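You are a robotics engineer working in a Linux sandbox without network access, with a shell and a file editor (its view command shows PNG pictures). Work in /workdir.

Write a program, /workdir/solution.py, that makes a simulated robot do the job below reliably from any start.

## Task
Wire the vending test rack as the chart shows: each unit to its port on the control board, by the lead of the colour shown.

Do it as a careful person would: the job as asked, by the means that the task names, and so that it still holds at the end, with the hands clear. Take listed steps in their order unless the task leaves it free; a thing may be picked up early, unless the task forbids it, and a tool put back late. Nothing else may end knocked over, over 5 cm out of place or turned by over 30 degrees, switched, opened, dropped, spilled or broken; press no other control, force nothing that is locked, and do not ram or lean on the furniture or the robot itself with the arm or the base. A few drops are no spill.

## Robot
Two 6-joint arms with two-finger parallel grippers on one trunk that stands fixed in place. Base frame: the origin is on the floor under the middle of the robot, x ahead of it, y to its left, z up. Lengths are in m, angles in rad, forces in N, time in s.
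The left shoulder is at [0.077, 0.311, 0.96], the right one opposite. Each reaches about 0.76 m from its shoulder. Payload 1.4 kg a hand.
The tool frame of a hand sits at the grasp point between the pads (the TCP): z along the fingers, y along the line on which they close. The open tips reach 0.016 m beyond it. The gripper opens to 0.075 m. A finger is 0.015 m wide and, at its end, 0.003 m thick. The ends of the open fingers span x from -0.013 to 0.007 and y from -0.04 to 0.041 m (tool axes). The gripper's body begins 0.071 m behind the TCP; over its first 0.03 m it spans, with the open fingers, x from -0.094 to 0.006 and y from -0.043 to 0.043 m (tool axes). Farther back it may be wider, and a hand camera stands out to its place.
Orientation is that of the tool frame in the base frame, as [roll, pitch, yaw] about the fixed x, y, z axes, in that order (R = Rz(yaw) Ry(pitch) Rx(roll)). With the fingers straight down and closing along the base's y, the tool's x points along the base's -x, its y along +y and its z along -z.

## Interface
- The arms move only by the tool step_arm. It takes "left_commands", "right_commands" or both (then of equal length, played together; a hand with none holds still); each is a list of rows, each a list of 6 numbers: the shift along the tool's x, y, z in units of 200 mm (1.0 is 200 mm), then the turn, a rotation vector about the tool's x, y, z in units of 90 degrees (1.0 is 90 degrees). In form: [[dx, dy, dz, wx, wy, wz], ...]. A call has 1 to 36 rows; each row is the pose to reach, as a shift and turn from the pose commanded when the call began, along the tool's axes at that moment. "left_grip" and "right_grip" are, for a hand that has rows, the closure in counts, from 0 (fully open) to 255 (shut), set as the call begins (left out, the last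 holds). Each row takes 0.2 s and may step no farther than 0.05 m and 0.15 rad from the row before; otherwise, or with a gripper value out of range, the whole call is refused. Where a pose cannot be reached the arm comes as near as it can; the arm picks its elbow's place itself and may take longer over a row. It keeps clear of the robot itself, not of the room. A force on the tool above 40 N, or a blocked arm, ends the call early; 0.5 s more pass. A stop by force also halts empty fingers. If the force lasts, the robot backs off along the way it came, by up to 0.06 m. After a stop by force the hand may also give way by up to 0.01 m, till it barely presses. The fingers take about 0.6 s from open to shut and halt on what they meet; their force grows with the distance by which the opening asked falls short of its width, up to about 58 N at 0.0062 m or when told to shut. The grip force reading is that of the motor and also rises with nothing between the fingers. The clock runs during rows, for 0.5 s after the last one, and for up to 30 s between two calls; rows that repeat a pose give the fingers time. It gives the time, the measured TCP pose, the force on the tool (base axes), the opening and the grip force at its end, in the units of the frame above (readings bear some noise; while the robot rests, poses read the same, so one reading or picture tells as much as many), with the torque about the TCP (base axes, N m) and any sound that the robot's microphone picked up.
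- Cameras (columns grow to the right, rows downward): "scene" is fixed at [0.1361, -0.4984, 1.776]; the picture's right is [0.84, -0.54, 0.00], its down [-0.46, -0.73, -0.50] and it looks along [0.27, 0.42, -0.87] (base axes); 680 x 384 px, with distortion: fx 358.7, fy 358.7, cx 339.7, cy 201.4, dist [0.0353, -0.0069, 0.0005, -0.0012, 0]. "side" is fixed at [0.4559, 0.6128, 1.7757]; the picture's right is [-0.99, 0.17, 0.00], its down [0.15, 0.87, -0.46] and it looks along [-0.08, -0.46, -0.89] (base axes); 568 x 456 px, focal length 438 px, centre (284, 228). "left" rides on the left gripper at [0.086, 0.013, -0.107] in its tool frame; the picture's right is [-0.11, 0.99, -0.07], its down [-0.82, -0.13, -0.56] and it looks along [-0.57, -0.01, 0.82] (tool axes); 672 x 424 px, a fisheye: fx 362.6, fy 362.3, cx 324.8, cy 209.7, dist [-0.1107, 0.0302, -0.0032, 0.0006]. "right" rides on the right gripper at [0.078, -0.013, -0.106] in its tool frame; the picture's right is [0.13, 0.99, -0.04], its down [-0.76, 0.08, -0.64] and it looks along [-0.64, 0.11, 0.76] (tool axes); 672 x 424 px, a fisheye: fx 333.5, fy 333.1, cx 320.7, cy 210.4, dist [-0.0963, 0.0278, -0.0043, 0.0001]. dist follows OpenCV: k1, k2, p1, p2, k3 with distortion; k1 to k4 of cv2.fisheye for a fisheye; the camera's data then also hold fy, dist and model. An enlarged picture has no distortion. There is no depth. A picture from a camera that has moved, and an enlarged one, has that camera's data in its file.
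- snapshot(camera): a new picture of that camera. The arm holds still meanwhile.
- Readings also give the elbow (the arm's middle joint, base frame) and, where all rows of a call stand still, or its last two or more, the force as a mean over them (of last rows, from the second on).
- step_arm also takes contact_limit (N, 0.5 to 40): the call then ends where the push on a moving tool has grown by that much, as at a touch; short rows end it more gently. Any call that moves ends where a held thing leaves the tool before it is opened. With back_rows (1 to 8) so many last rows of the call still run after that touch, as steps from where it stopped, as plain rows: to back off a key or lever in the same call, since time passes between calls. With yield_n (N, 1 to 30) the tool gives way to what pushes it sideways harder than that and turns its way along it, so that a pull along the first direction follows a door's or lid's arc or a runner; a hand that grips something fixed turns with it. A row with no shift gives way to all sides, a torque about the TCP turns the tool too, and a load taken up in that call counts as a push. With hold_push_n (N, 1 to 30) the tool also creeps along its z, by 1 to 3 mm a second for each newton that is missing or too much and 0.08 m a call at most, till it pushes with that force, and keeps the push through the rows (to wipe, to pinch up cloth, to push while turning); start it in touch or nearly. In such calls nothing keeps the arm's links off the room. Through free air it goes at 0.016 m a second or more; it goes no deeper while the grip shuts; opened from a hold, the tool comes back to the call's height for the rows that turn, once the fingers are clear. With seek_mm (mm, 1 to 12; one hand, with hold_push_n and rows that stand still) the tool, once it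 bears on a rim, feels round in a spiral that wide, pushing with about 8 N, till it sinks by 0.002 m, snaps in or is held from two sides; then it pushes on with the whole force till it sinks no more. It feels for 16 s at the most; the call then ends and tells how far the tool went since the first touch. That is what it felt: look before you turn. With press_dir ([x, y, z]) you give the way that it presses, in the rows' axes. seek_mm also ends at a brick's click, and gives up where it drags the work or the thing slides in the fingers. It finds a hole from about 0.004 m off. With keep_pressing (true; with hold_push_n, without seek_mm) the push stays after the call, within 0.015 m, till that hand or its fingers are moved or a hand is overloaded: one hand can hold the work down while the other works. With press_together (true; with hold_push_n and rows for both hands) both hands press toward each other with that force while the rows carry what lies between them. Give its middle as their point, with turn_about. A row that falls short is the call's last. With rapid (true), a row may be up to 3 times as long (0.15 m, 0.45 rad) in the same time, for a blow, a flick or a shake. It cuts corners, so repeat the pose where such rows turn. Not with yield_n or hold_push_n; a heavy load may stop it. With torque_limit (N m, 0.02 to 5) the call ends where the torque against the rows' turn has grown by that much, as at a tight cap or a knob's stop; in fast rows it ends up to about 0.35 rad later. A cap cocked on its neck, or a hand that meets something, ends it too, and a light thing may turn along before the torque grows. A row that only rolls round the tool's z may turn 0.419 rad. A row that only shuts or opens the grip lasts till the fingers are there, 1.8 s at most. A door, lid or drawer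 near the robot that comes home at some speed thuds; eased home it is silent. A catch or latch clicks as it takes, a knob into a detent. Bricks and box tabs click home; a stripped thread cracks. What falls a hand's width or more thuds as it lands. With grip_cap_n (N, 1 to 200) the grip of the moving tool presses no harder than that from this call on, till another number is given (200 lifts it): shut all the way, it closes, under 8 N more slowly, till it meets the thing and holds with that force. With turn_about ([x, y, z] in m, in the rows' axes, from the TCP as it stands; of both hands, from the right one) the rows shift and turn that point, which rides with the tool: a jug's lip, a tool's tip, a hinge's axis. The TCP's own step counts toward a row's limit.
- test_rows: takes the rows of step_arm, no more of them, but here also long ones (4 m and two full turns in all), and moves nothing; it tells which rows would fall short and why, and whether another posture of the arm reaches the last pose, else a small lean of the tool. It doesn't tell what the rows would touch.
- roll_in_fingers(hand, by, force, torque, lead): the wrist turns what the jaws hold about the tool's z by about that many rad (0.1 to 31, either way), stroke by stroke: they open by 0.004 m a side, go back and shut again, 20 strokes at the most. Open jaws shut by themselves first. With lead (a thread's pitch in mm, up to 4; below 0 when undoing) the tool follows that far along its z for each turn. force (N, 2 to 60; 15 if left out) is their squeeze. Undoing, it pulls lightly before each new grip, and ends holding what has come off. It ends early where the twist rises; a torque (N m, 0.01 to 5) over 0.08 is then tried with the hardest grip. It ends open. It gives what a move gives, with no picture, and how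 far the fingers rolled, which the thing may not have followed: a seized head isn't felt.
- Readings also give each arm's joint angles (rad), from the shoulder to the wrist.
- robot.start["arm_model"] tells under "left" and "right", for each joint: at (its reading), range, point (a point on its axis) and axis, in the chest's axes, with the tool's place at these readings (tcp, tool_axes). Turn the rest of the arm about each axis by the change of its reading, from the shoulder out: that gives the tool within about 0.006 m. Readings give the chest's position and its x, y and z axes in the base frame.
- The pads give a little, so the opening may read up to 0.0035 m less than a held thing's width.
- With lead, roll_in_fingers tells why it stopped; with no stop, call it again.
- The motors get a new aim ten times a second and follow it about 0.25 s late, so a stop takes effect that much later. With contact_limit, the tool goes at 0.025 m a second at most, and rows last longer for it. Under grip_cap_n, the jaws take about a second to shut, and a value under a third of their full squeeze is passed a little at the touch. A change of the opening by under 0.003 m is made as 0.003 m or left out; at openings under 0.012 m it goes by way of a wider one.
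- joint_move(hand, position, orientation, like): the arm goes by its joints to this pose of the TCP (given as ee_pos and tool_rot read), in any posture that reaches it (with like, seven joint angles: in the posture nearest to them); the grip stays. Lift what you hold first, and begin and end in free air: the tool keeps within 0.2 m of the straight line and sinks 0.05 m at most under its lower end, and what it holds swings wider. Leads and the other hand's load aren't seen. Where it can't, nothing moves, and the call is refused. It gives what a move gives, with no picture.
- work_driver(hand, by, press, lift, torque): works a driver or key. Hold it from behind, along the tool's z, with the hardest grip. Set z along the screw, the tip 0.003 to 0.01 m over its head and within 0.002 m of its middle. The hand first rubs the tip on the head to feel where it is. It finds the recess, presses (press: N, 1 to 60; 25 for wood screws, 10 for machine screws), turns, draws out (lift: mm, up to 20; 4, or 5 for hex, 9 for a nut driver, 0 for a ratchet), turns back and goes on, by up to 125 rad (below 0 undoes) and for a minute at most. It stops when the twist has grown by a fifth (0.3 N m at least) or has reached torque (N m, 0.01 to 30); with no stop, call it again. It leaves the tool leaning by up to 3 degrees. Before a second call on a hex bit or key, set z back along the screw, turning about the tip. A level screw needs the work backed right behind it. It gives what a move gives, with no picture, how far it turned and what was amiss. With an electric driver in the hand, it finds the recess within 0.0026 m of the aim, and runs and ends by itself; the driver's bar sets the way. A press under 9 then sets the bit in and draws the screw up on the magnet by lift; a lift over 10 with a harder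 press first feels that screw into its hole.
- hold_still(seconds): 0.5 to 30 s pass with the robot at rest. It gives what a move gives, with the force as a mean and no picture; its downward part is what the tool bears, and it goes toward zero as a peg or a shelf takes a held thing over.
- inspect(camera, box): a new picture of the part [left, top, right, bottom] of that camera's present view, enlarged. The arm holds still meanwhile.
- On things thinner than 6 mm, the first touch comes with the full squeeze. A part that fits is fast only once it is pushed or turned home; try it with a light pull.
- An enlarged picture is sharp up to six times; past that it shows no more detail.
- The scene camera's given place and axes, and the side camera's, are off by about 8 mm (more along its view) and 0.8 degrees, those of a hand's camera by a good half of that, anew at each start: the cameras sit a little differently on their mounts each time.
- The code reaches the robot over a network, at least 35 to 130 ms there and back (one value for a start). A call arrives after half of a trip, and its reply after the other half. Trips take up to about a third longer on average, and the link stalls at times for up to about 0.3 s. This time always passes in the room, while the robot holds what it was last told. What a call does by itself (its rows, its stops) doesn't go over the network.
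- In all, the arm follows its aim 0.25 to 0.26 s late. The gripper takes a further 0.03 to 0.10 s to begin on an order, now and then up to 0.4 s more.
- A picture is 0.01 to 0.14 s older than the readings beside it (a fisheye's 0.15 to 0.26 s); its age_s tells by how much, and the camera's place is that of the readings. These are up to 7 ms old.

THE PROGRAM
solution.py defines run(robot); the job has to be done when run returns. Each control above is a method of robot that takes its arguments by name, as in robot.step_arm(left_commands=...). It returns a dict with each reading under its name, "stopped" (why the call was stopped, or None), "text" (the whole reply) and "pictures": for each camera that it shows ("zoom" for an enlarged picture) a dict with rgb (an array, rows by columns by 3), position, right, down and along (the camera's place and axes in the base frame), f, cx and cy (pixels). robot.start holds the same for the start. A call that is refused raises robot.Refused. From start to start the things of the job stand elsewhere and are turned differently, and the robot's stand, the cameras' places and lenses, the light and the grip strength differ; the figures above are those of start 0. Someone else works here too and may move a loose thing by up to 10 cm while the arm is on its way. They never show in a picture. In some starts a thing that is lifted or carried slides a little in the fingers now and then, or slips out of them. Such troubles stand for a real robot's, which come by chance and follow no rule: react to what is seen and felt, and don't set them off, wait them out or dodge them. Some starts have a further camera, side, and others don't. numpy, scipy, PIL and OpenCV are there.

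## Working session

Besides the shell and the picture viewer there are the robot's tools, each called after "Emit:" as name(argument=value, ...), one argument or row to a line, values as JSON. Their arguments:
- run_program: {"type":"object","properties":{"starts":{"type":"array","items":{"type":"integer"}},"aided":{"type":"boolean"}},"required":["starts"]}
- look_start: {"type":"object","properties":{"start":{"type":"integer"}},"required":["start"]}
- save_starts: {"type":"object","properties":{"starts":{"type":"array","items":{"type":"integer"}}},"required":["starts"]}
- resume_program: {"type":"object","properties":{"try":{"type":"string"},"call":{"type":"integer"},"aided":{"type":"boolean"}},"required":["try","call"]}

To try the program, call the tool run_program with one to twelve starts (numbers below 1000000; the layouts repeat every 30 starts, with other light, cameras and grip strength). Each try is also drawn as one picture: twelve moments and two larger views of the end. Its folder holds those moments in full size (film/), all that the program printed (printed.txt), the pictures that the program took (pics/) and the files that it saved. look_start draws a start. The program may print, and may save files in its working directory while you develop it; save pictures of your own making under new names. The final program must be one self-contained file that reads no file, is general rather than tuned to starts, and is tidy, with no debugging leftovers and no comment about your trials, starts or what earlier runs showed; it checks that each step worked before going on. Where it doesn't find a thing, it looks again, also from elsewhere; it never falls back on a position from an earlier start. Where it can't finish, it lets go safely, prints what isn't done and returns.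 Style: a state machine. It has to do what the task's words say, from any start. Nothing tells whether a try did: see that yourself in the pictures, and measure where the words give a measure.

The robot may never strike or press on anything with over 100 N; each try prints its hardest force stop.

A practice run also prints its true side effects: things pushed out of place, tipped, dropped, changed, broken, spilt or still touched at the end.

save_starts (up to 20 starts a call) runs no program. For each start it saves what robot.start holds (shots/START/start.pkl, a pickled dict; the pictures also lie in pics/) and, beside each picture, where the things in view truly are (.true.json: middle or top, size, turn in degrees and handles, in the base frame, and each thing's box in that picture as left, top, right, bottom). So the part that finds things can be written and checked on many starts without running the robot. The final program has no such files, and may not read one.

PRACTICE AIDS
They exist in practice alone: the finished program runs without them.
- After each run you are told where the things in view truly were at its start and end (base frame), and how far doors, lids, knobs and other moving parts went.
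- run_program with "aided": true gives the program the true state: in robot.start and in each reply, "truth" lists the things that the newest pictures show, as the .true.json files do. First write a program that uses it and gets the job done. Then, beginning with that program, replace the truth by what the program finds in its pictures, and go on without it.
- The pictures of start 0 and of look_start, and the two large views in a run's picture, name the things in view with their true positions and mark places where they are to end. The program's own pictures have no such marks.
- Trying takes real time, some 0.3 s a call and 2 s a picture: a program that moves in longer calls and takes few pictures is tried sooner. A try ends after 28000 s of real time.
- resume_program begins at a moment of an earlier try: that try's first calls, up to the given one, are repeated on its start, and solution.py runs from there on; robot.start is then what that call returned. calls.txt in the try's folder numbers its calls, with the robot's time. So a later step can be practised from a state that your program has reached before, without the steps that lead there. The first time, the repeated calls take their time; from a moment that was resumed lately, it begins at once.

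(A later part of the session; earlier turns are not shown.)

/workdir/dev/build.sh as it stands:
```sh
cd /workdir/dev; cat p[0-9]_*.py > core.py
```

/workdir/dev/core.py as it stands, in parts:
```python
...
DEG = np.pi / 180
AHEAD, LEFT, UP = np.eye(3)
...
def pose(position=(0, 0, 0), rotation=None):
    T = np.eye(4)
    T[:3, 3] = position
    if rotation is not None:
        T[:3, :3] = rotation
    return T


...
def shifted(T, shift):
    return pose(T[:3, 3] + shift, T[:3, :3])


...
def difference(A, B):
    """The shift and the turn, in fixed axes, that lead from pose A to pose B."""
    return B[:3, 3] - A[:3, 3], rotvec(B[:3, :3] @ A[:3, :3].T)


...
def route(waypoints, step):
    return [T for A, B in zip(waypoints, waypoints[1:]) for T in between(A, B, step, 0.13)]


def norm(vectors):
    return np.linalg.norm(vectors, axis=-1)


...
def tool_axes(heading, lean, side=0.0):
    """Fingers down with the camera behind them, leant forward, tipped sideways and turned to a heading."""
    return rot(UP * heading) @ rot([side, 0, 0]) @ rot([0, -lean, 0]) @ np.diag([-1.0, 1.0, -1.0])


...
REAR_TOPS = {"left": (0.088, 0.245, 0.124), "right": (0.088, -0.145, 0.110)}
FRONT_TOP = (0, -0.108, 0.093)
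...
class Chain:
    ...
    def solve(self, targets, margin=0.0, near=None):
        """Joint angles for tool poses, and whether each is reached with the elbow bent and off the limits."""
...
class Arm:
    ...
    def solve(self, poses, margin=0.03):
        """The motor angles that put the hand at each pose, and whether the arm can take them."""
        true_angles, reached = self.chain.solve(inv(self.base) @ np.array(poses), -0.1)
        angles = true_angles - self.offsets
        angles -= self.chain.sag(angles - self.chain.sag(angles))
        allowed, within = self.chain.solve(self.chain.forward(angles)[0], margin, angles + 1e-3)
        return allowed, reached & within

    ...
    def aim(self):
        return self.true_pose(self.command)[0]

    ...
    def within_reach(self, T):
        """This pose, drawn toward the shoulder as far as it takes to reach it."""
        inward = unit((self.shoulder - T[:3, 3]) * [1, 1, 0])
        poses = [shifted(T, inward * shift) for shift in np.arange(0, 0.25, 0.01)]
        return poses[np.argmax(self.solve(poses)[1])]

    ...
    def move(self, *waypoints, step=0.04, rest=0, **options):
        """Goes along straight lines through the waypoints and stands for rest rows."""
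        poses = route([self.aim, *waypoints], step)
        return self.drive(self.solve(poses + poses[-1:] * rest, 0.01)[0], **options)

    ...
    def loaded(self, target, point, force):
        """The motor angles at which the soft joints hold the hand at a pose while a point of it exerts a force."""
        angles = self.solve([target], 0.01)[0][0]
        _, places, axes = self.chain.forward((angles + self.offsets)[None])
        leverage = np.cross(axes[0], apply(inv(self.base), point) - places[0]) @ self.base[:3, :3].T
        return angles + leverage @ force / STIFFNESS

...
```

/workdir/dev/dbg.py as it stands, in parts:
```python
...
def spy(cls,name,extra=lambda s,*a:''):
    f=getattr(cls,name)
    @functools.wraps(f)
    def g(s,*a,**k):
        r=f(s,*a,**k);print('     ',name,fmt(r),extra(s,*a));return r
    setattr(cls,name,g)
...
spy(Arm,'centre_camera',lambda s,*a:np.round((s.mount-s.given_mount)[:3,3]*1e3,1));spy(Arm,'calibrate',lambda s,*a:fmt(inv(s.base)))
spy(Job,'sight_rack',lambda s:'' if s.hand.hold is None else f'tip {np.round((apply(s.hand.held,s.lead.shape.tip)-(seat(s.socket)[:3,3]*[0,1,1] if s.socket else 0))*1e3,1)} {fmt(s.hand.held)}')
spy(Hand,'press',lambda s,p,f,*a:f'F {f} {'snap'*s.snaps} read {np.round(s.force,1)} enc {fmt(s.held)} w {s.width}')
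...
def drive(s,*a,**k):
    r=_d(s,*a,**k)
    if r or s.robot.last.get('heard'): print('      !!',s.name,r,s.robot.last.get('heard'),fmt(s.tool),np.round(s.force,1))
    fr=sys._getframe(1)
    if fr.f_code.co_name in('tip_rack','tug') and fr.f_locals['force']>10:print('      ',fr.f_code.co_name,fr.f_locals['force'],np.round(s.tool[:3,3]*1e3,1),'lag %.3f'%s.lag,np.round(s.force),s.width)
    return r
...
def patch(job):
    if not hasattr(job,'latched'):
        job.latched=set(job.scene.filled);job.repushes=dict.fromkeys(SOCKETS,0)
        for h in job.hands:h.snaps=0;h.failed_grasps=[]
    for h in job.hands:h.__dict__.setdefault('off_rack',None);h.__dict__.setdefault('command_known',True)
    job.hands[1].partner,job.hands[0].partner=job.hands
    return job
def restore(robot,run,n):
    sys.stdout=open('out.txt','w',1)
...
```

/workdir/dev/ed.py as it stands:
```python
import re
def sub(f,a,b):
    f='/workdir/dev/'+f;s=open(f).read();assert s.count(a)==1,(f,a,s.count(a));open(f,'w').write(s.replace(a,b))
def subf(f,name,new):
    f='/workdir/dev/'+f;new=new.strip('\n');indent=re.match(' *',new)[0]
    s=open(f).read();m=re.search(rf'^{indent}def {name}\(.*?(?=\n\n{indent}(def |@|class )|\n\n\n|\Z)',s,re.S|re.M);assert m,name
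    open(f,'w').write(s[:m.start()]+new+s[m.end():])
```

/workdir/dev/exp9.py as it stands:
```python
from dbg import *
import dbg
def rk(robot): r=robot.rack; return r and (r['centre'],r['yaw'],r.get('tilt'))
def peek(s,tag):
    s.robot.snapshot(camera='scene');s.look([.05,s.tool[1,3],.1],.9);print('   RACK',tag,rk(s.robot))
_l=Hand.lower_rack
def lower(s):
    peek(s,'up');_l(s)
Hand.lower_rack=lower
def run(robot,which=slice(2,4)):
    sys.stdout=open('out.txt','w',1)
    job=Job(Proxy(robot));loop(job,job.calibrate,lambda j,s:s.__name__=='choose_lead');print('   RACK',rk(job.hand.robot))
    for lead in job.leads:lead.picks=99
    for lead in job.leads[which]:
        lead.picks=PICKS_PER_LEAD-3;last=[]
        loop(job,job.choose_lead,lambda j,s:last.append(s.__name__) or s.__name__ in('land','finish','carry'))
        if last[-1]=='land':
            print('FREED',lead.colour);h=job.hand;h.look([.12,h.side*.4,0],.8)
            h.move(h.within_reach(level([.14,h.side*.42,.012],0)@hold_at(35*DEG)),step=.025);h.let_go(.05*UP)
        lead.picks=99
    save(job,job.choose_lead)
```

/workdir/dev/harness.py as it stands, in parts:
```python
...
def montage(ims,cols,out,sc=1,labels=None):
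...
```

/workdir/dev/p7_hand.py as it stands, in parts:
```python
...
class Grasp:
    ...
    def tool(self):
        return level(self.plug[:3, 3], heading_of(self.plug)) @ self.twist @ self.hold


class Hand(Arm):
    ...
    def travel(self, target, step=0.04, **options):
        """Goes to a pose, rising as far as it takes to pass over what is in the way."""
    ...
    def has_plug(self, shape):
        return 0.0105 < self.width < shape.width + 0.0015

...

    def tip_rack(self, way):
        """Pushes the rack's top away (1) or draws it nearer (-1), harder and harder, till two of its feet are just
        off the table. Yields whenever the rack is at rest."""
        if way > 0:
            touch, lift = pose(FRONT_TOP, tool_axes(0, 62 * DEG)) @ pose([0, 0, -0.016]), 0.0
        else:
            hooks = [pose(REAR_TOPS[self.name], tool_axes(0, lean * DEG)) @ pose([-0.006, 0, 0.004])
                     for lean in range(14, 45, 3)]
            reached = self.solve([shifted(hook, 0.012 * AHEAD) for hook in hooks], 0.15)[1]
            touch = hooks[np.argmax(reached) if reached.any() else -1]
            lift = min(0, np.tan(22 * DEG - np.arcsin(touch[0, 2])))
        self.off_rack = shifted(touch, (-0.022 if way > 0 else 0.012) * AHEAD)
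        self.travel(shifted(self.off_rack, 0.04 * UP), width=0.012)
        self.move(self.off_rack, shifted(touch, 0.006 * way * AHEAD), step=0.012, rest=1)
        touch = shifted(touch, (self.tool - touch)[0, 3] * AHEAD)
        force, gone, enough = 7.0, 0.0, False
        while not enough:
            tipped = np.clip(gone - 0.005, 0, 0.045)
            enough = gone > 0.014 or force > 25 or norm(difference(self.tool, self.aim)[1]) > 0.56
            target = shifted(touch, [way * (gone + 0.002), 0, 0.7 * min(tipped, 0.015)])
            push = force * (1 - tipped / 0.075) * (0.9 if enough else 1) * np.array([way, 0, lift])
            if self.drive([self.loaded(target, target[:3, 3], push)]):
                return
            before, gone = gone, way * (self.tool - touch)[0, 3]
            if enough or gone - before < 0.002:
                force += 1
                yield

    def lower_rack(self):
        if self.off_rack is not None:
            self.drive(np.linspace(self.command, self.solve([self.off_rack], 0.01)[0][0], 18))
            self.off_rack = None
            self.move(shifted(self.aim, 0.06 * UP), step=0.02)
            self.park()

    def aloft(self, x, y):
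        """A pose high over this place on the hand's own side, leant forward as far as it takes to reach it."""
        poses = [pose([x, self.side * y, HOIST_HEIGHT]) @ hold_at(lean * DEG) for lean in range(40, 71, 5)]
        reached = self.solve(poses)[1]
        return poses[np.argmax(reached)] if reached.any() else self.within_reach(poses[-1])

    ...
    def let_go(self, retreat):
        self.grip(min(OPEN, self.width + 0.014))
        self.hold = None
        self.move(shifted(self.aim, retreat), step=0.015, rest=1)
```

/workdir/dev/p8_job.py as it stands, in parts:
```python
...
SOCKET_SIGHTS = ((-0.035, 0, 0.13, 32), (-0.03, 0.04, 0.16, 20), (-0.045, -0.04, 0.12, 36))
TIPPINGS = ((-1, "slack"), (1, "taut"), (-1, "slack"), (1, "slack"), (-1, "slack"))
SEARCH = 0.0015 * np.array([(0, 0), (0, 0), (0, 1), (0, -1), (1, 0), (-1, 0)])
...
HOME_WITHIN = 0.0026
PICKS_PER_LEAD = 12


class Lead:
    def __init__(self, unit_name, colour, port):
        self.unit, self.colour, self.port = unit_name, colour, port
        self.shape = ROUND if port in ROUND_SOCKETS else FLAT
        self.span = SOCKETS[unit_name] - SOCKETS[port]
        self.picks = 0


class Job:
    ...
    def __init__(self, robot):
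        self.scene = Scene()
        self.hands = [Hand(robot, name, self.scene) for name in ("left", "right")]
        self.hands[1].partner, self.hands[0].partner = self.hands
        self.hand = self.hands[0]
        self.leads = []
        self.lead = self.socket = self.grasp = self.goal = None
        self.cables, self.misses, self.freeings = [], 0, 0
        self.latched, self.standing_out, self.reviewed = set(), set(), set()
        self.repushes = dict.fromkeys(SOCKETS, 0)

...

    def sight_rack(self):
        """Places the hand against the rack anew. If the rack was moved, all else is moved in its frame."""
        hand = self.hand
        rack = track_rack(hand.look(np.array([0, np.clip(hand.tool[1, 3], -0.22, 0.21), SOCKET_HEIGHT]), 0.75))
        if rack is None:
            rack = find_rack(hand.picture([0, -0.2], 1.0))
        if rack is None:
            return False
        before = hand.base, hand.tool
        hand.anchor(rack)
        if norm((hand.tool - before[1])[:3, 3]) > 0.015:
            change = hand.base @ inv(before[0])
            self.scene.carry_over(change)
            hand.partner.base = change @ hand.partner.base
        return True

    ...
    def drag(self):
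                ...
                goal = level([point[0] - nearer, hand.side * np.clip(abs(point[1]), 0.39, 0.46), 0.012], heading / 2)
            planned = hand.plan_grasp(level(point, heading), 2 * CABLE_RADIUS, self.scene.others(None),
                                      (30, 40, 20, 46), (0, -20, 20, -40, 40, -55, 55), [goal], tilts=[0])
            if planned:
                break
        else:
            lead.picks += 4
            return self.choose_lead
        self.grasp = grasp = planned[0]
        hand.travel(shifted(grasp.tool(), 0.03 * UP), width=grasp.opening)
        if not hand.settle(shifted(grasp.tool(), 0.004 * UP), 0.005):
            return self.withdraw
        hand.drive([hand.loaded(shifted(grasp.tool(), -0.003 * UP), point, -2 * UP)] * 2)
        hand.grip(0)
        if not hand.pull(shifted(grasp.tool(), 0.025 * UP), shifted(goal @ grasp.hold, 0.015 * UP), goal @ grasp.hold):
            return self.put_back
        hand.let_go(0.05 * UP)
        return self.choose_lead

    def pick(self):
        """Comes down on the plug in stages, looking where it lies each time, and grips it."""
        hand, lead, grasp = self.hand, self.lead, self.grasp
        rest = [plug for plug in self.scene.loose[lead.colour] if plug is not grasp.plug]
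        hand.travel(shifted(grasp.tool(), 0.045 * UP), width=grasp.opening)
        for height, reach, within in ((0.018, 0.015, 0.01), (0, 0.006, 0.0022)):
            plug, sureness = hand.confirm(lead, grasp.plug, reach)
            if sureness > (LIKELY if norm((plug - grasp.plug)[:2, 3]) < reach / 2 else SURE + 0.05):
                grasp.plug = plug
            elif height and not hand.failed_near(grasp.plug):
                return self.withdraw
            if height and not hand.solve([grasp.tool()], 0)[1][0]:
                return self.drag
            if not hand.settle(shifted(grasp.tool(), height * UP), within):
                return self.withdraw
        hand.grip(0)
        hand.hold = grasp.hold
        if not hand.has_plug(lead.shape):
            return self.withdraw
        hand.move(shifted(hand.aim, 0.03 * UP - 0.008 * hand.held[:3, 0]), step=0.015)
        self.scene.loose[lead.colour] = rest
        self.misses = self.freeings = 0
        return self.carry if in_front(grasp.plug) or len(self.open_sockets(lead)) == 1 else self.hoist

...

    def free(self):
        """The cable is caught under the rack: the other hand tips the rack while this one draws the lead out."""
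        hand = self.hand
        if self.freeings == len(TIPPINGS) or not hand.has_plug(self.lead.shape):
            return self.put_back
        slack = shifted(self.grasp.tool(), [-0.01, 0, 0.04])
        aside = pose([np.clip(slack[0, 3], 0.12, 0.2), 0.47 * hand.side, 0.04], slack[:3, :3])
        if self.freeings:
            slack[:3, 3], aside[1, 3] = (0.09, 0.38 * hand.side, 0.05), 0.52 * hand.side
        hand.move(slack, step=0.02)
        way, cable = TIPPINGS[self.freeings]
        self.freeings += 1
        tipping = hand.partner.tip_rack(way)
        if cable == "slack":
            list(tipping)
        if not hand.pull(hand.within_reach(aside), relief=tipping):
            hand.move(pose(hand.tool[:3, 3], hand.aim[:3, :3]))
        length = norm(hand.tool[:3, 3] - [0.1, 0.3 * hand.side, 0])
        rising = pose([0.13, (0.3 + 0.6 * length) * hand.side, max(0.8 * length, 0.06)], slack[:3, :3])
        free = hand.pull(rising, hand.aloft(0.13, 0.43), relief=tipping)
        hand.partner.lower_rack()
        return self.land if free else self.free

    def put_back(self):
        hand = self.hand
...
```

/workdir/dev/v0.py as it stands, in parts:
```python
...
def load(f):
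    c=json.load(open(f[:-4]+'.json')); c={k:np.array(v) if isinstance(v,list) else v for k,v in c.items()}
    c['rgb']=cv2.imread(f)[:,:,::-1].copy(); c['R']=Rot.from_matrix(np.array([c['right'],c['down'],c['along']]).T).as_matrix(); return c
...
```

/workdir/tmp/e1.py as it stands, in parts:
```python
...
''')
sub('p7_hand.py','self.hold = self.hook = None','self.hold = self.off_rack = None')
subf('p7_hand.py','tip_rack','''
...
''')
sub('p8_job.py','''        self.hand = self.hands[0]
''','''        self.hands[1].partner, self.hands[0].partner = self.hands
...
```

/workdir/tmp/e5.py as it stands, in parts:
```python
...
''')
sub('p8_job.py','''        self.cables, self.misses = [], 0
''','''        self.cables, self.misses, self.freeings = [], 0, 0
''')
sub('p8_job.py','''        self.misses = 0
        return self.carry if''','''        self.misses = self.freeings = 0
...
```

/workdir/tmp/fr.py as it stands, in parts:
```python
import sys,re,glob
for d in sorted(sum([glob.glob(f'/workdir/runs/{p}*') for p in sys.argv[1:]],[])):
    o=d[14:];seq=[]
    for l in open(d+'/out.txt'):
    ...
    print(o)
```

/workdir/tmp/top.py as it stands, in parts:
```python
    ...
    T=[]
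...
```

```bash
cd /workdir && cat > tmp/q.py <<'E'
import json,glob,numpy as np,collections
D=collections.defaultdict(list)
for d in glob.glob('shots/*'):
    s=int(d.split('/')[1]);R=None
    for f in glob.glob(d+'/pics/*.true.json'):
        j=json.load(open(f));j=j if isinstance(j,list) else j.get('things',j)
        for t in j:
            if t['name']=='white lead':R=t.get('centre') or t.get('middle')
    if R:D[s%30].append((s,np.array(R)))
for k in sorted(D):
    v=sorted(D[k],key=lambda a:a[0])
    if len(v)>1:print(k,v[0][1],[(s,np.round((r-v[0][1])*1e3).astype(int).tolist()) for s,r in v[1:]])
E
python3 tmp/q.py
```

```text
0 [ 0.61  -0.132  0.74 ] [(30, [0, 0, 1]), (60, [0, 0, 8])]
1 [ 0.681 -0.253  0.741] [(31, [-100, -8, 4]), (61, [-100, -8, 10])]
2 [ 0.461 -0.336  0.746] [(32, [1, 0, -4]), (62, [37, -154, 5])]
3 [ 0.505 -0.281  0.734] [(33, [0, 0, 5]), (63, [0, 0, 8])]
4 [ 0.582 -0.348  0.736] [(34, [0, 0, 0]), (64, [0, 0, 7])]
5 [ 0.393 -0.358  0.738] [(35, [0, 0, 12]), (65, [0, 0, 6])]
6 [ 0.563 -0.254  0.737] [(36, [0, 0, -3]), (66, [0, 0, 3])]
7 [ 0.41  -0.372  0.743] [(37, [0, 0, -2]), (67, [0, 0, -9])]
8 [ 0.583 -0.266  0.745] [(38, [100, -2, -9]), (68, [100, -2, -11])]
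9 [ 0.527 -0.396  0.748] [(39, [0, 0, -2]), (69, [51, 48, -6])]
10 [ 0.634 -0.291  0.746] [(70, [44, 102, -3])]
11 [ 0.631 -0.279  0.743] [(71, [0, 0, -2])]
12 [ 0.561 -0.24   0.739] [(72, [0, 0, 1])]
13 [ 0.548 -0.301  0.733] [(73, [0, 0, 8])]
14 [ 0.618 -0.308  0.744] [(74, [0, 0, -4])]
15 [ 0.627 -0.281  0.746] [(75, [0, 0, -8])]
16 [ 0.567 -0.352  0.744] [(76, [0, 0, -11])]
17 [ 0.609 -0.44   0.75 ] [(77, [6, 50, -15])]
18 [ 0.497 -0.342  0.743] [(78, [0, 0, 5])]
19 [ 0.503 -0.365  0.752] [(79, [0, 0, -7])]
```

Emit:
save_starts(
  starts=[80,81,82,83,84,85,86,87,88,89,90,91,92,93,94,95,96,97,98,99],
)

```text
shots/80: start.pkl, pics/000_scene.true.json, pics/000_right.true.json, pics/000_left.true.json, pics/000_side.true.json
shots/81: start.pkl, pics/000_scene.true.json, pics/000_right.true.json, pics/000_left.true.json, pics/000_side.true.json
shots/82: start.pkl, pics/000_scene.true.json, pics/000_right.true.json, pics/000_left.true.json, pics/000_side.true.json
shots/83: start.pkl, pics/000_scene.true.json, pics/000_right.true.json, pics/000_left.true.json, pics/000_side.true.json
shots/84: start.pkl, pics/000_scene.true.json, pics/000_right.true.json, pics/000_left.true.json, pics/000_side.true.json
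shots/85: start.pkl, pics/000_scene.true.json, pics/000_right.true.json, pics/000_left.true.json, pics/000_side.true.json
shots/86: start.pkl, pics/000_scene.true.json, pics/000_right.true.json, pics/000_left.true.json, pics/000_side.true.json
shots/87: start.pkl, pics/000_scene.true.json, pics/000_right.true.json, pics/000_left.true.json, pics/000_side.true.json
shots/88: start.pkl, pics/000_scene.true.json, pics/000_right.true.json, pics/000_left.true.json, pics/000_side.true.json
shots/89: start.pkl, pics/000_scene.true.json, pics/000_right.true.json, pics/000_left.true.json, pics/000_side.true.json
shots/90: start.pkl, pics/000_scene.true.json, pics/000_right.true.json, pics/000_left.true.json, pics/000_side.true.json
shots/91: start.pkl, pics/000_scene.true.json, pics/000_right.true.json, pics/000_left.true.json, pics/000_side.true.json
shots/92: start.pkl, pics/000_scene.true.json, pics/000_right.true.json, pics/000_left.true.json, pics/000_side.true.json
shots/93: start.pkl, pics/000_scene.true.json, pics/000_right.true.json, pics/000_left.true.json, pics/000_side.true.json
shots/94: start.pkl, pics/000_scene.true.json, pics/000_right.true.json, pics/000_left.true.json, pics/000_side.true.json
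shots/95: start.pkl, pics/000_scene.true.json, pics/000_right.true.json, pics/000_left.true.json, pics/000_side.true.json
shots/96: start.pkl, pics/000_scene.true.json, pics/000_right.true.json, pics/000_left.true.json, pics/000_side.true.json
shots/97: start.pkl, pics/000_scene.true.json, pics/000_right.true.json, pics/000_left.true.json, pics/000_side.true.json
shots/98: start.pkl, pics/000_scene.true.json, pics/000_right.true.json, pics/000_left.true.json, pics/000_side.true.json
shots/99: start.pkl, pics/000_scene.true.json, pics/000_right.true.json, pics/000_left.true.json, pics/000_side.true.json
```

Emit:
save_starts(
  starts=[100,101,102,103,104,105,106,107,108,109,110,111,112,113,114,115,116,117,118,119],
)

```text
shots/100: start.pkl, pics/000_scene.true.json, pics/000_right.true.json, pics/000_left.true.json, pics/000_side.true.json
shots/101: start.pkl, pics/000_scene.true.json, pics/000_right.true.json, pics/000_left.true.json, pics/000_side.true.json
shots/102: start.pkl, pics/000_scene.true.json, pics/000_right.true.json, pics/000_left.true.json, pics/000_side.true.json
shots/103: start.pkl, pics/000_scene.true.json, pics/000_right.true.json, pics/000_left.true.json, pics/000_side.true.json
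shots/104: start.pkl, pics/000_scene.true.json, pics/000_right.true.json, pics/000_left.true.json, pics/000_side.true.json
shots/105: start.pkl, pics/000_scene.true.json, pics/000_right.true.json, pics/000_left.true.json, pics/000_side.true.json
shots/106: start.pkl, pics/000_scene.true.json, pics/000_right.true.json, pics/000_left.true.json, pics/000_side.true.json
shots/107: start.pkl, pics/000_scene.true.json, pics/000_right.true.json, pics/000_left.true.json, pics/000_side.true.json
shots/108: start.pkl, pics/000_scene.true.json, pics/000_right.true.json, pics/000_left.true.json, pics/000_side.true.json
shots/109: start.pkl, pics/000_scene.true.json, pics/000_right.true.json, pics/000_left.true.json, pics/000_side.true.json
shots/110: start.pkl, pics/000_scene.true.json, pics/000_right.true.json, pics/000_left.true.json, pics/000_side.true.json
shots/111: start.pkl, pics/000_scene.true.json, pics/000_right.true.json, pics/000_left.true.json, pics/000_side.true.json
shots/112: start.pkl, pics/000_scene.true.json, pics/000_right.true.json, pics/000_left.true.json, pics/000_side.true.json
shots/113: start.pkl, pics/000_scene.true.json, pics/000_right.true.json, pics/000_left.true.json, pics/000_side.true.json
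shots/114: start.pkl, pics/000_scene.true.json, pics/000_right.true.json, pics/000_left.true.json, pics/000_side.true.json
shots/115: start.pkl, pics/000_scene.true.json, pics/000_right.true.json, pics/000_left.true.json, pics/000_side.true.json
shots/116: start.pkl, pics/000_scene.true.json, pics/000_right.true.json, pics/000_left.true.json, pics/000_side.true.json
shots/117: start.pkl, pics/000_scene.true.json, pics/000_right.true.json, pics/000_left.true.json, pics/000_side.true.json
shots/118: start.pkl, pics/000_scene.true.json, pics/000_right.true.json, pics/000_left.true.json, pics/000_side.true.json
shots/119: start.pkl, pics/000_scene.true.json, pics/000_right.true.json, pics/000_left.true.json, pics/000_side.true.json
```

```bash
cd /workdir && cat > tmp/dist.py <<'E'
import json,glob,numpy as np,collections
D=collections.defaultdict(list)
for d in glob.glob('shots/*'):
    s=int(d.split('/')[1]);T=[]
    for f in glob.glob(d+'/pics/*.true.json'):
        j=json.load(open(f));T+=j if isinstance(j,list) else j.get('things',j)
    c=lambda t:np.array(t.get('centre') or t.get('middle'))
    R=[t for t in T if 'rack' in t['name']];w=[c(t) for t in T if t['name']=='white lead'][0]
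    ds=[]
    for col,sy in(('yellow',.311),('white',-.311),('red',-.311)):
        v=[np.hypot(c(t)[0]-.077,c(t)[1]-sy) for t in T if t['name']==col+' plug'];ds.append('%d-%d'%(min(v)*100,max(v)*100) if v else '?')
    D[s%30].append((s,w,(('%.2f %.2f %d'%(c(R[0])[0]-.05,c(R[0])[1],R[0].get('yaw',0)+90)) if R else '-')+' '+' '.join(ds)))
for k in sorted(D):
    G=[]
    for s,w,t in sorted(D[k],key=lambda a:a[0]):
        for g in G:
            if np.hypot(*(g[0]-w)[:2])<.005:g[1].append(s);g[2]=t if g[2][0]=='-' else g[2];break
        else:G.append([w,[s],t])
    print(' | '.join(f"{','.join(map(str,g[1]))}: {g[2]}" for g in G))
E
python3 tmp/dist.py
```

```text
0,30,60,90: 0.45 0.08 3 42-43 62-62 61-64
1: - 61-63 71-71 76-81 | 31,61: - 51-53 61-61 66-72 | 91: 0.46 0.14 2 53-54 61-63 65-69
2,32,92: - 67-70 48-49 55-55 | 62: - 71-72 55-55 63-64
3,33,63,93: 0.48 0.07 -1 68-70 53-54 62-63
4,34,64,94: - 63-65 60-61 63-65
5,35,65,95: 0.46 -0.01 -6 58-59 42-43 52-56
6,36,66: - 67-70 57-60 59-62 | 96: - 63-66 52-56 53-56
7,37,67: 0.49 -0.05 -6 58-63 43-45 66-68 | 97: - 58-64 42-44 64-66
8: 0.45 0.02 -1 60-62 61-61 58-62 | 38,68,98: 0.55 0.02 -1 70-72 71-71 68-72
9,39,99: - 58-61 55-56 60-61 | 69: - 63-66 60-61 64-64
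10: - 53-56 66-66 66-70 | 70,100: - 59-63 71-72 70-73
11,71,101: 0.51 0.01 -5 60-60 64-66 63-68
12,72,102: 0.44 0.08 4 50-52 56-58 62-64
13,73,103: - 65-66 57-58 64-69
14,74,104: 0.47 0.02 -2 51-53 63-65 58-63
15,75,105: 0.47 0.06 7 56-59 65-66 61-63
16,76,106: 0.47 -0.02 -6 53-53 59-60 63-66
17: 0.52 -0.05 -2 51-51 61-65 60-61 | 77,107: 0.52 0.00 -2 52-53 61-65 59-60
18,78,108: - 63-63 52-53 60-63
19,79: - 69-73 50-53 69-69 | 109: - 63-67 45-49 65-66
20,80,110: 0.51 0.15 3 65-68 66-68 66-66
21,81,111: 0.52 0.05 6 60-61 64-66 63-69
22,82,112: - 61-64 54-55 66-66
23,113: 0.46 0.03 1 50-54 61-63 66-68 | 83: 0.52 -0.02 1 55-59 67-68 72-75
24,84,114: - 54-57 62-64 68-68
25,85,115: 0.48 0.01 1 46-48 56-59 62-62
26,86,116: - 63-66 58-60 65-65
27,87: 0.51 -0.11 -1 63-63 45-45 58-61 | 117: 0.47 0.05 -1 59-60 35-38 49-51
28,88,118: 0.47 0.10 -2 65-66 56-58 63-63
29: 0.48 0.02 1 59-63 60-61 62-67 | 89,119: 0.53 -0.08 1 64-69 66-66 70-75
```

```bash
cd /workdir
cat > tmp/e.py <<'E'
import sys; sys.path.insert(0,'/workdir/dev')
from ed import *
subf('p7_hand.py','pull','''
    def pull(self, *waypoints):
        """Draws a lead along in short stages. False, with the cable eased, as soon as it holds the hand back."""
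        for stage in route([self.aim, *waypoints], 0.045):
            before = self.aim
            if self.move(stage, step=0.025) or self.lag > 0.028:
                self.move(before, step=0.025)
                return False
        return True
''')
subf('p7_hand.py','tip_rack','''
    def tip_rack(self, way):
        """Pushes the rack's top away (1) or draws it nearer (-1) till two of its feet are just off the table."""
        if way > 0:
            touch = pose(FRONT_TOP, tool_axes(0, 62 * DEG)) @ pose([0, 0, -0.016])
        else:
            hooks = [pose(REAR_TOPS[self.name], tool_axes(0, lean * DEG)) @ pose([-0.006, 0, 0.004])
                     for lean in range(14, 45, 3)]
            reached = self.solve([shifted(hook, 0.012 * AHEAD) for hook in hooks], 0.15)[1]
            touch = hooks[np.argmax(reached) if reached.any() else -1]
        self.off_rack = shifted(touch, (-0.022 if way > 0 else 0.012) * AHEAD)
        self.travel(shifted(self.off_rack, 0.04 * UP), width=0.012)
        self.move(self.off_rack, shifted(touch, 0.006 * way * AHEAD), step=0.012, rest=1)
        touch = shifted(touch, (self.tool - touch)[0, 3] * AHEAD)
        force, gone = 7.0, 0.0
        while True:
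            tipped = np.clip(gone - 0.005, 0, 0.045)
            enough = gone > 0.014 or force > 25 or norm(difference(self.tool, self.aim)[1]) > 0.56
            down = tipped / 0.09 if way > 0 else max(0, np.tan(np.arcsin(touch[0, 2]) - 22 * DEG))
            push = force * (1 - tipped / 0.075 - 0.07 * (enough and way < 0)) * np.array([way, 0, -down])
            target = shifted(touch, [way * (gone + 0.002), 0, 0.7 * min(tipped, 0.015)])
            if self.drive([self.loaded(target, target[:3, 3], push)]) or enough:
                return
            before, gone = gone, way * (self.tool - touch)[0, 3]
            force += gone - before < 0.002
''')
sub('p8_job.py','TIPPINGS = ((-1, "slack"), (1, "taut"), (-1, "slack"), (1, "slack"), (-1, "slack"))','TIPPINGS = (-1, 1, -1, 1, -1)')
subf('p8_job.py','free','''
    def free(self):
        """The cable is caught under the rack: the other hand tips the rack while this one draws the lead out."""
        hand, side, by_cable = self.hand, self.hand.side, self.hand.hold is None
        if self.lead.freeings >= FREEINGS_PER_LEAD or not (by_cable or hand.has_plug(self.lead.shape)):
            return self.put_back
        way = 1 if self.lead.freeings % 2 else -1
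        slack = shifted(self.grasp.tool(), [-0.01, 0, 0.035])
        if self.lead.freeings:
            slack[:2, 3] = 0.1, 0.38 * side
            self.sight_rack(hand.partner)
        self.lead.freeings += 1
        hand.travel(slack, step=0.02)
        if way > 0:
            hand.pull(hand.within_reach(pose([0.12, 0.6 * side, 0.02], slack[:3, :3])))
        hand.partner.tip_rack(way)
        x, y, z = hand.aim[:3, 3]
        hand.pull(hand.within_reach(pose([np.clip(x, 0.12, 0.2), side * max(0.47, abs(y) + 0.09), z], slack[:3, :3])))
        length = min(0.27, norm(hand.tool[:3, 3] - [0.1, 0.3 * side, 0]))
        rising = pose([0.13, (0.3 + 0.6 * length) * side, max(0.8 * length, 0.06)], slack[:3, :3])
        free = hand.pull(hand.within_reach(rising), hand.aloft(0.13, 0.43))
        hand.partner.lower_rack()
        return self.free if not free else self.set_aside if by_cable else self.land
''')
sub('p8_job.py','TIPPINGS = (-1, 1, -1, 1, -1)\n','')
sub('p8_job.py','PICKS_PER_LEAD = 12\n','PICKS_PER_LEAD = 12\nFREEINGS_PER_LEAD = 7\n')
sub('p8_job.py','        self.picks = 0\n','        self.picks = self.freeings = 0\n')
sub('p8_job.py','self.cables, self.misses, self.freeings = [], 0, 0','self.cables, self.misses = [], 0')
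sub('p8_job.py','self.misses = self.freeings = 0','self.misses = 0')
sub('p8_job.py','''    def sight_rack(self):
        """Places the hand against the rack anew. If the rack was moved, all else is moved in its frame."""
        hand = self.hand
''','''    def sight_rack(self, hand=None):
        """Places the hand against the rack anew. If the rack was moved, all else is moved in its frame."""
        hand = hand or self.hand
''')
sub('p8_job.py','''        self.grasp = grasp = planned[0]
''','''        grasp, goal = self.grasp, self.goal = planned
''')
sub('p8_job.py','''        if not hand.pull(shifted(grasp.tool(), 0.025 * UP), shifted(goal @ grasp.hold, 0.015 * UP), goal @ grasp.hold):
            return self.put_back
        hand.let_go(0.05 * UP)
        return self.choose_lead
''','''        follows = hand.pull(shifted(grasp.tool(), 0.025 * UP), shifted(goal @ grasp.hold, 0.015 * UP))
        return self.set_aside if follows else self.free

    def set_aside(self):
        self.hand.move(self.goal @ self.grasp.hold, step=0.015)
        self.hand.let_go(0.05 * UP)
        return self.choose_lead
''')
sub('dbg.py',"spy(Job,'sight_rack',lambda s:","spy(Job,'sight_rack',lambda s,*a:")
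sub('dbg.py',"    job.hands[1].partner,job.hands[0].partner=job.hands\n","    job.hands[1].partner,job.hands[0].partner=job.hands\n    for l in job.leads:l.__dict__.setdefault('freeings',0)\n")
sub('exp9.py','PICKS_PER_LEAD-3','PICKS_PER_LEAD-5')
E
python3 tmp/e.py && sh dev/build.sh && python3 -c "import solution"
```

```text
(no output)
```

Emit:
run_program(
  starts=[38,70,6,3],
  aided=true,
)

```text
start 38: the program ran to its end; ended at 66 s after 44 calls; force stops 0; side effects: none; picture: runs/035_start38/film.png
truly, at the start (base frame, m): yellow lead middle [0.696, 0.332, 0.736]; yellow plug middle [0.804, 0.328, 0.74], turned -111.0 degrees; yellow plug middle [0.779, 0.263, 0.74], turned -111.0 degrees; blue lead middle [0.425, 0.111, 0.736]; blue plug middle [0.507, 0.145, 0.74], turned -91.0 degrees; blue plug middle [0.506, 0.075, 0.74], turned -91.0 degrees; green lead middle [0.427, -0.12, 0.736]; green plug middle [0.509, -0.086, 0.74], turned -91.0 degrees; green plug middle [0.508, -0.156, 0.74], turned -91.0 degrees; white lead middle [0.683, -0.268, 0.736]; white plug middle [0.789, -0.227, 0.74], turned -87.0 degrees; white plug middle [0.793, -0.297, 0.74], turned -87.0 degrees; red lead middle [0.645, -0.521, 0.733]; red plug middle [0.748, -0.458, 0.74], turned -75.0 degrees; red plug middle [0.766, -0.526, 0.74], turned -75.0 degrees
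truly, at the end (base frame, m): yellow lead middle [0.696, 0.332, 0.736]; yellow plug middle [0.804, 0.328, 0.74], turned -111.0 degrees; yellow plug middle [0.779, 0.263, 0.74], turned -111.0 degrees; blue lead middle [0.425, 0.111, 0.736]; blue plug middle [0.507, 0.145, 0.74], turned -91.0 degrees; blue plug middle [0.506, 0.075, 0.74], turned -91.0 degrees; green lead middle [0.427, -0.12, 0.736]; green plug middle [0.509, -0.086, 0.74], turned -91.0 degrees; green plug middle [0.508, -0.156, 0.74], turned -91.0 degrees; white lead middle [0.683, -0.268, 0.736]; white plug middle [0.789, -0.227, 0.74], turned -87.0 degrees; white plug middle [0.793, -0.297, 0.74], turned -87.0 degrees; red lead middle [0.645, -0.521, 0.733]; red plug middle [0.748, -0.458, 0.74], turned -75.0 degrees; red plug middle [0.766, -0.526, 0.74], turned -75.0 degrees; wiring chart middle [0.799, 0.012, 0.866], turned -90.0 degrees

start 70: the program ran to its end; ended at 63 s after 44 calls; force stops 0; side effects: none; picture: runs/035_start70/film.png
truly, at the start (base frame, m): yellow lead middle [0.559, 0.531, 0.743]; yellow plug middle [0.666, 0.54, 0.747], turned -104.0 degrees; yellow plug middle [0.649, 0.473, 0.747], turned -104.0 degrees; blue lead middle [0.375, 0.258, 0.743]; blue plug middle [0.454, 0.296, 0.747], turned -87.0 degrees; blue plug middle [0.457, 0.227, 0.747], turned -87.0 degrees; green lead middle [0.394, 0.031, 0.743]; green plug middle [0.473, 0.07, 0.747], turned -87.0 degrees; green plug middle [0.478, 0.0, 0.747], turned -87.0 degrees; white lead middle [0.678, -0.189, 0.743]; white plug middle [0.782, -0.145, 0.747], turned -85.0 degrees; white plug middle [0.788, -0.215, 0.747], turned -85.0 degrees; red lead middle [0.684, -0.397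, 0.741]; red plug middle [0.778, -0.322, 0.747], turned -68.0 degrees; red plug middle [0.804, -0.387, 0.747], turned -68.0 degrees
truly, at the end (base frame, m): yellow lead middle [0.559, 0.531, 0.743]; yellow plug middle [0.666, 0.54, 0.747], turned -104.0 degrees; yellow plug middle [0.649, 0.473, 0.747], turned -104.0 degrees; blue lead middle [0.375, 0.258, 0.743]; blue plug middle [0.454, 0.296, 0.747], turned -87.0 degrees; blue plug middle [0.457, 0.227, 0.747], turned -87.0 degrees; green lead middle [0.394, 0.031, 0.743]; green plug middle [0.473, 0.07, 0.747], turned -87.0 degrees; green plug middle [0.478, 0.0, 0.747], turned -87.0 degrees; white lead middle [0.678, -0.189, 0.743]; white plug middle [0.782, -0.145, 0.747], turned -85.0 degrees; white plug middle [0.788, -0.215, 0.747], turned -85.0 degrees; red lead middle [0.684, -0.397, 0.741]; red plug middle [0.778, -0.322, 0.747], turned -68.0 degrees; red plug middle [0.804, -0.387, 0.747], turned -68.0 degrees; vending test rack middle [0.567, 0.135, 0.803], turned -85.0 degrees

start 6: the program ran to its end; ended at 420 s after 334 calls; force stops 0; side effects: none; picture: runs/035_start6/film.png
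truly, at the start (base frame, m): yellow lead middle [0.66, 0.441, 0.737]; yellow plug middle [0.768, 0.442, 0.741], turned -109.0 degrees; yellow plug middle [0.745, 0.375, 0.741], turned -109.0 degrees; blue lead middle [0.393, 0.116, 0.737]; blue plug middle [0.471, 0.156, 0.741], turned -86.0 degrees; blue plug middle [0.476, 0.087, 0.741], turned -86.0 degrees; green lead middle [0.388, -0.105, 0.737]; green plug middle [0.472, -0.077, 0.741], turned -94.0 degrees; green plug middle [0.467, -0.147, 0.741], turned -94.0 degrees; white lead middle [0.563, -0.254, 0.737]; white plug middle [0.677, -0.256, 0.742], turned -109.0 degrees; white plug middle [0.653, -0.323, 0.741], turned -109.0 degrees; red lead middle [0.577, -0.366, 0.737]; red plug middle [0.693, -0.399, 0.741], turned -123.0 degrees; red plug middle [0.656, -0.458, 0.741], turned -123.0 degrees
truly, at the end (base frame, m): yellow lead middle [0.66, 0.441, 0.737]; yellow plug middle [0.768, 0.442, 0.741], turned -109.0 degrees; yellow plug middle [0.745, 0.375, 0.741], turned -109.0 degrees; blue lead middle [0.393, 0.116, 0.737]; blue plug middle [0.471, 0.156, 0.741], turned -86.0 degrees; blue plug middle [0.476, 0.087, 0.741], turned -86.0 degrees; green lead middle [0.388, -0.105, 0.737]; green plug middle [0.472, -0.077, 0.741], turned -94.0 degrees; green plug middle [0.467, -0.147, 0.741], turned -94.0 degrees; white lead middle [0.629, -0.303, 0.744]; white plug middle [0.695, -0.235, 0.742], turned -87.0 degrees; white plug middle [0.752, -0.304, 0.742], turned -46.0 degrees; red lead middle [0.549, -0.483, 0.727]; red plug middle [0.667, -0.435, 0.741], turned -72.0 degrees; red plug middle [0.654, -0.487, 0.741], turned -73.0 degrees; vending test rack middle [0.603, 0.027, 0.797],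 turned -86.0 degrees

start 3: the program ran to its end; ended at 174 s after 135 calls; force stops 0; side effects: none; picture: runs/035_start3/film.png
truly, at the start (base frame, m): yellow lead middle [0.667, 0.417, 0.734]; yellow plug middle [0.774, 0.426, 0.739], turned -104.0 degrees; yellow plug middle [0.758, 0.358, 0.739], turned -104.0 degrees; blue lead middle [0.354, 0.133, 0.734]; blue plug middle [0.436, 0.166, 0.739], turned -92.0 degrees; blue plug middle [0.434, 0.096, 0.739], turned -91.0 degrees; green lead middle [0.341, 0.009, 0.734]; green plug middle [0.427, 0.03, 0.739], turned -100.0 degrees; green plug middle [0.415, -0.039, 0.739], turned -100.0 degrees; white lead middle [0.505, -0.281, 0.734]; white plug middle [0.616, -0.257, 0.739], turned -96.0 degrees; white plug middle [0.609, -0.327, 0.739], turned -96.0 degrees; red lead middle [0.574, -0.451, 0.734]; red plug middle [0.69, -0.418, 0.739], turned -91.0 degrees; red plug middle [0.689, -0.488, 0.739], turned -91.0 degrees; vending test rack middle [0.534, 0.071, 0.794], turned -91.0 degrees
truly, at the end (base frame, m): yellow lead middle [0.667, 0.417, 0.734]; yellow plug middle [0.774, 0.426, 0.739], turned -104.0 degrees; yellow plug middle [0.758, 0.358, 0.739], turned -104.0 degrees; blue lead middle [0.354, 0.133, 0.734]; blue plug middle [0.436, 0.166, 0.739], turned -92.0 degrees; blue plug middle [0.434, 0.096, 0.739], turned -91.0 degrees; green lead middle [0.341, 0.009, 0.734]; green plug middle [0.427, 0.03, 0.739], turned -100.0 degrees; green plug middle [0.415, -0.039, 0.739], turned -100.0 degrees; white lead middle [0.501, -0.29, 0.736]; white plug middle [0.582, -0.326, 0.739], turned -104.0 degrees; white plug middle [0.612, -0.314, 0.739], turned -91.0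 degrees; red lead middle [0.574, -0.451, 0.734]; red plug middle [0.69, -0.418, 0.739], turned -91.0 degrees; red plug middle [0.689, -0.488, 0.739], turned -91.0 degrees; vending test rack middle [0.533, 0.071, 0.794], turned -91.0 degrees
```

```bash
cd /workdir && python3 tmp/fr.py 032; python3 tmp/sum.py 032
```

```text
(no output)
```

```bash
cd /workdir && python3 tmp/fr.py 035; python3 tmp/sum.py 035;  python3 tmp/top.py 035 38:w 38:y 70:w 70:r
```

```text
035_start3
  51 HOIST w 0 [ 111 -336 70 ]
  54 FREE w F z119 20N d(-26,15) 0 [ 103 -391 37 ] 0 [ 112 -355 69 ] ([0.521, 0.071, 0.801], -91.0, 11)
  86 FREE w !right stopped in row 2 (right hand): the held thing left  0 [ 103 -423 38 ] B z97 23N d(21,18) 1 [ 121 -513 43 ] 1 [ 114 -430 460 ] ([0.549, 0.07, 0.802], -91.0, 13) FREED white
035_start38
  44 DRAG w
035_start6
  51 HOIST w 0 [ 100 -355 70 ]
  54 FREE w F z124 20N d(-10,4) 0 [ 97 -385 41 ] 0 [ 110 -350 63 ] ([0.575, 0.03, 0.8], -91.0, 4)
  85 FREE w 0 [ 78 -451 34 ] B z97 22N d(20,13) 1 [ 79 -520 37 ] 0 [ 88 -420 216 ] ([0.594, 0.028, 0.797], -88.0, 1)
  124 FREE w F z121 18N d(-9,5) 1 [ 71 -456 49 ] 0 [ 79 -396 214 ] ([0.589, 0.028, 0.8], -88.0, 4)
  156 FREE w 1 [ 22 -528 23 ] B z100 21N d(12,10) 0 [ 16 -539 14 ] 0 [ 46 -421 237 ] ([0.602, 0.027, 0.798], -86.0, 1)
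  196 FREE w F z123 20N d(-8,3) 1 [ 74 -460 54 ] 0 [ 75 -398 240 ] ([0.597, 0.027, 0.8], -86.0, 4)
  231 FREE w 1 [ 22 -538 21 ] B z102 22N d(15,13) 1 [ 8 -579 22 ] 0 [ 39 -432 257 ] ([0.618, 0.028, 0.805], -86.0, 14)
  273 FREE w F z123 20N d(-19,10) 1 [ 75 -459 50 ] 0 [ 80 -401 250 ] ([0.594, 0.026, 0.802], -86.0, 8)
  309 FREE w
  309 PUT_BACK w
  334 DRAG w
035_start70
  44 DRAG w
035_start3 [86] t=114 rt=83 FREE white C 
    END [] 0
    white@42: lPHFF
    END [] 0
035_start6 [334] t=419 rt=604 CHOOSE_LEAD white None 
    END [] 0
    white@42: l--PHFFFFFFFFT l---D
    END [] 0
035_start38 [44] t=66 rt=7 CHOOSE_LEAD white None 
    END [] 0
    white@42: l-----D
    END [] 0
035_start70 [44] t=63 rt=8 CHOOSE_LEAD white None 
    END [] 0
    white@42: l-----D-
    END [] 0
```

View /workdir/tmp/a.png

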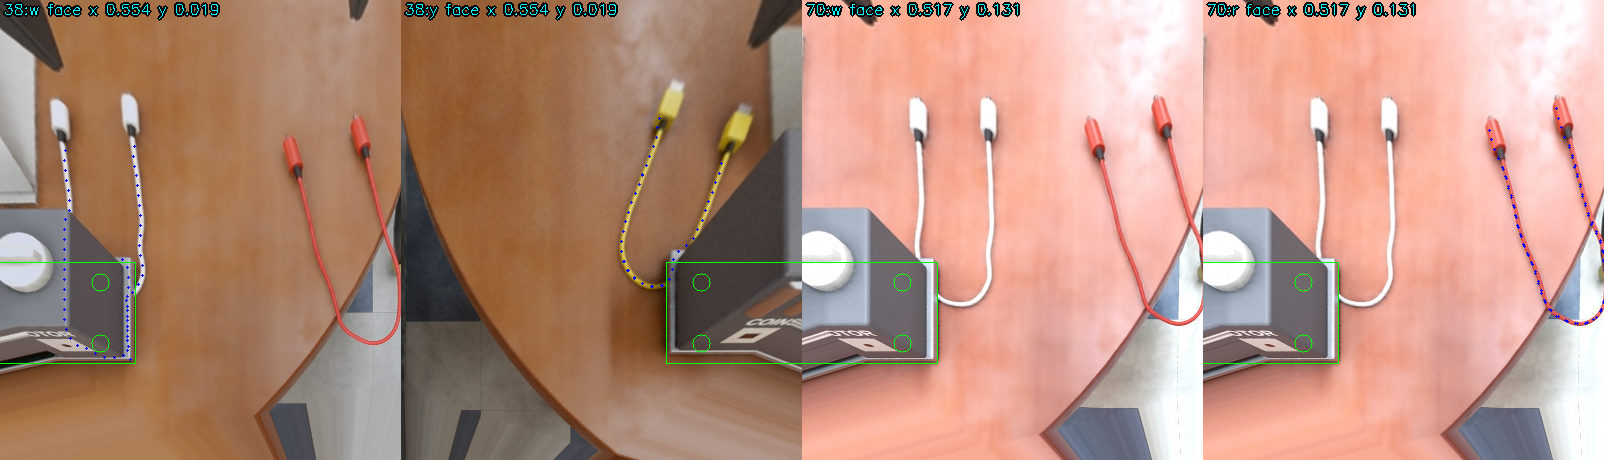

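```bash
cd /workdir && ls runs/035_start6/pics | head -50 | tr '\n' ' '; ls runs/035_start6/film; ls runs/035_start6/v | tail -22 | tr '\n' ' '
```

```text
000_left.json 000_left.png 000_right.json 000_right.png 000_scene.json 000_scene.png 000_side.json 000_side.png 003_zoom.json 003_zoom.png 006_zoom.json 006_zoom.png 008_zoom.json 008_zoom.png 010_zoom.json 010_zoom.png 013_zoom.json 013_zoom.png 015_zoom.json 015_zoom.png 019_zoom.json 019_zoom.png 022_zoom.json 022_zoom.png 024_zoom.json 024_zoom.png 026_zoom.json 026_zoom.png 029_zoom.json 029_zoom.png 031_zoom.json 031_zoom.png 034_zoom.json 034_zoom.png 036_zoom.json 036_zoom.png 039_zoom.json 039_zoom.png 041_zoom.json 041_zoom.png 045_zoom.json 045_zoom.png 047_zoom.json 047_zoom.png 049_zoom.json 049_zoom.png 053_zoom.json 053_zoom.png 056_zoom.json 056_zoom.png 00_0s.png
01_25s.png
02_63s.png
03_90s.png
04_108s.png
05_134s.png
06_173s.png
07_207s.png
08_244s.png
09_288s.png
10_358s.png
11_420s.png
0193_l_peek.pkl 0197_l_sight_rack.pkl 0228_l_peek.pkl 0232_l_sight_rack.pkl 0270_l_peek.pkl 0274_l_sight_rack.pkl 0306_l_peek.pkl 0314_r_look_out.pkl 0315_r_confirm.pkl 0316_r_confirm.pkl 0317_r_confirm.pkl 0319_r_look_out.pkl 0321_r_look_out.pkl 0322_r_confirm.pkl 0324_r_look_out.pkl 0325_r_confirm.pkl 0327_r_look_out.pkl 0329_r_look_out.pkl 0330_r_confirm.pkl 0332_r_look_out.pkl 0333_r_confirm.pkl 0334_r_confirm.pkl 
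```

```bash
cd /workdir && cat > tmp/q.py <<'E'
import sys; sys.path.insert(0,'/workdir/tmp')
from mh import *
d='/workdir/runs/035_start6'
fs=sorted(glob.glob(d+'/pics/*_scene.png'));print(len(fs))
ims=[]
for f in fs:
    j=json.load(open(f[:-3]+'json'));im=cv2.imread(f)[...,::-1]
    p=np.array([.6,-.32,.75])-j['position'];c=np.array([p@j['right'],p@j['down']])/(p@j['along'])*j['f']+[j['cx'],j['cy']]
    k=3.;ims.append(cv2.warpAffine(im,np.array([[k,0,180-k*c[0]],[0,k,180-k*c[1]]]),(360,360),flags=cv2.INTER_CUBIC))
montage(ims,4,'/workdir/tmp/a.png')
E
python3 tmp/q.py
```

```text
8
```

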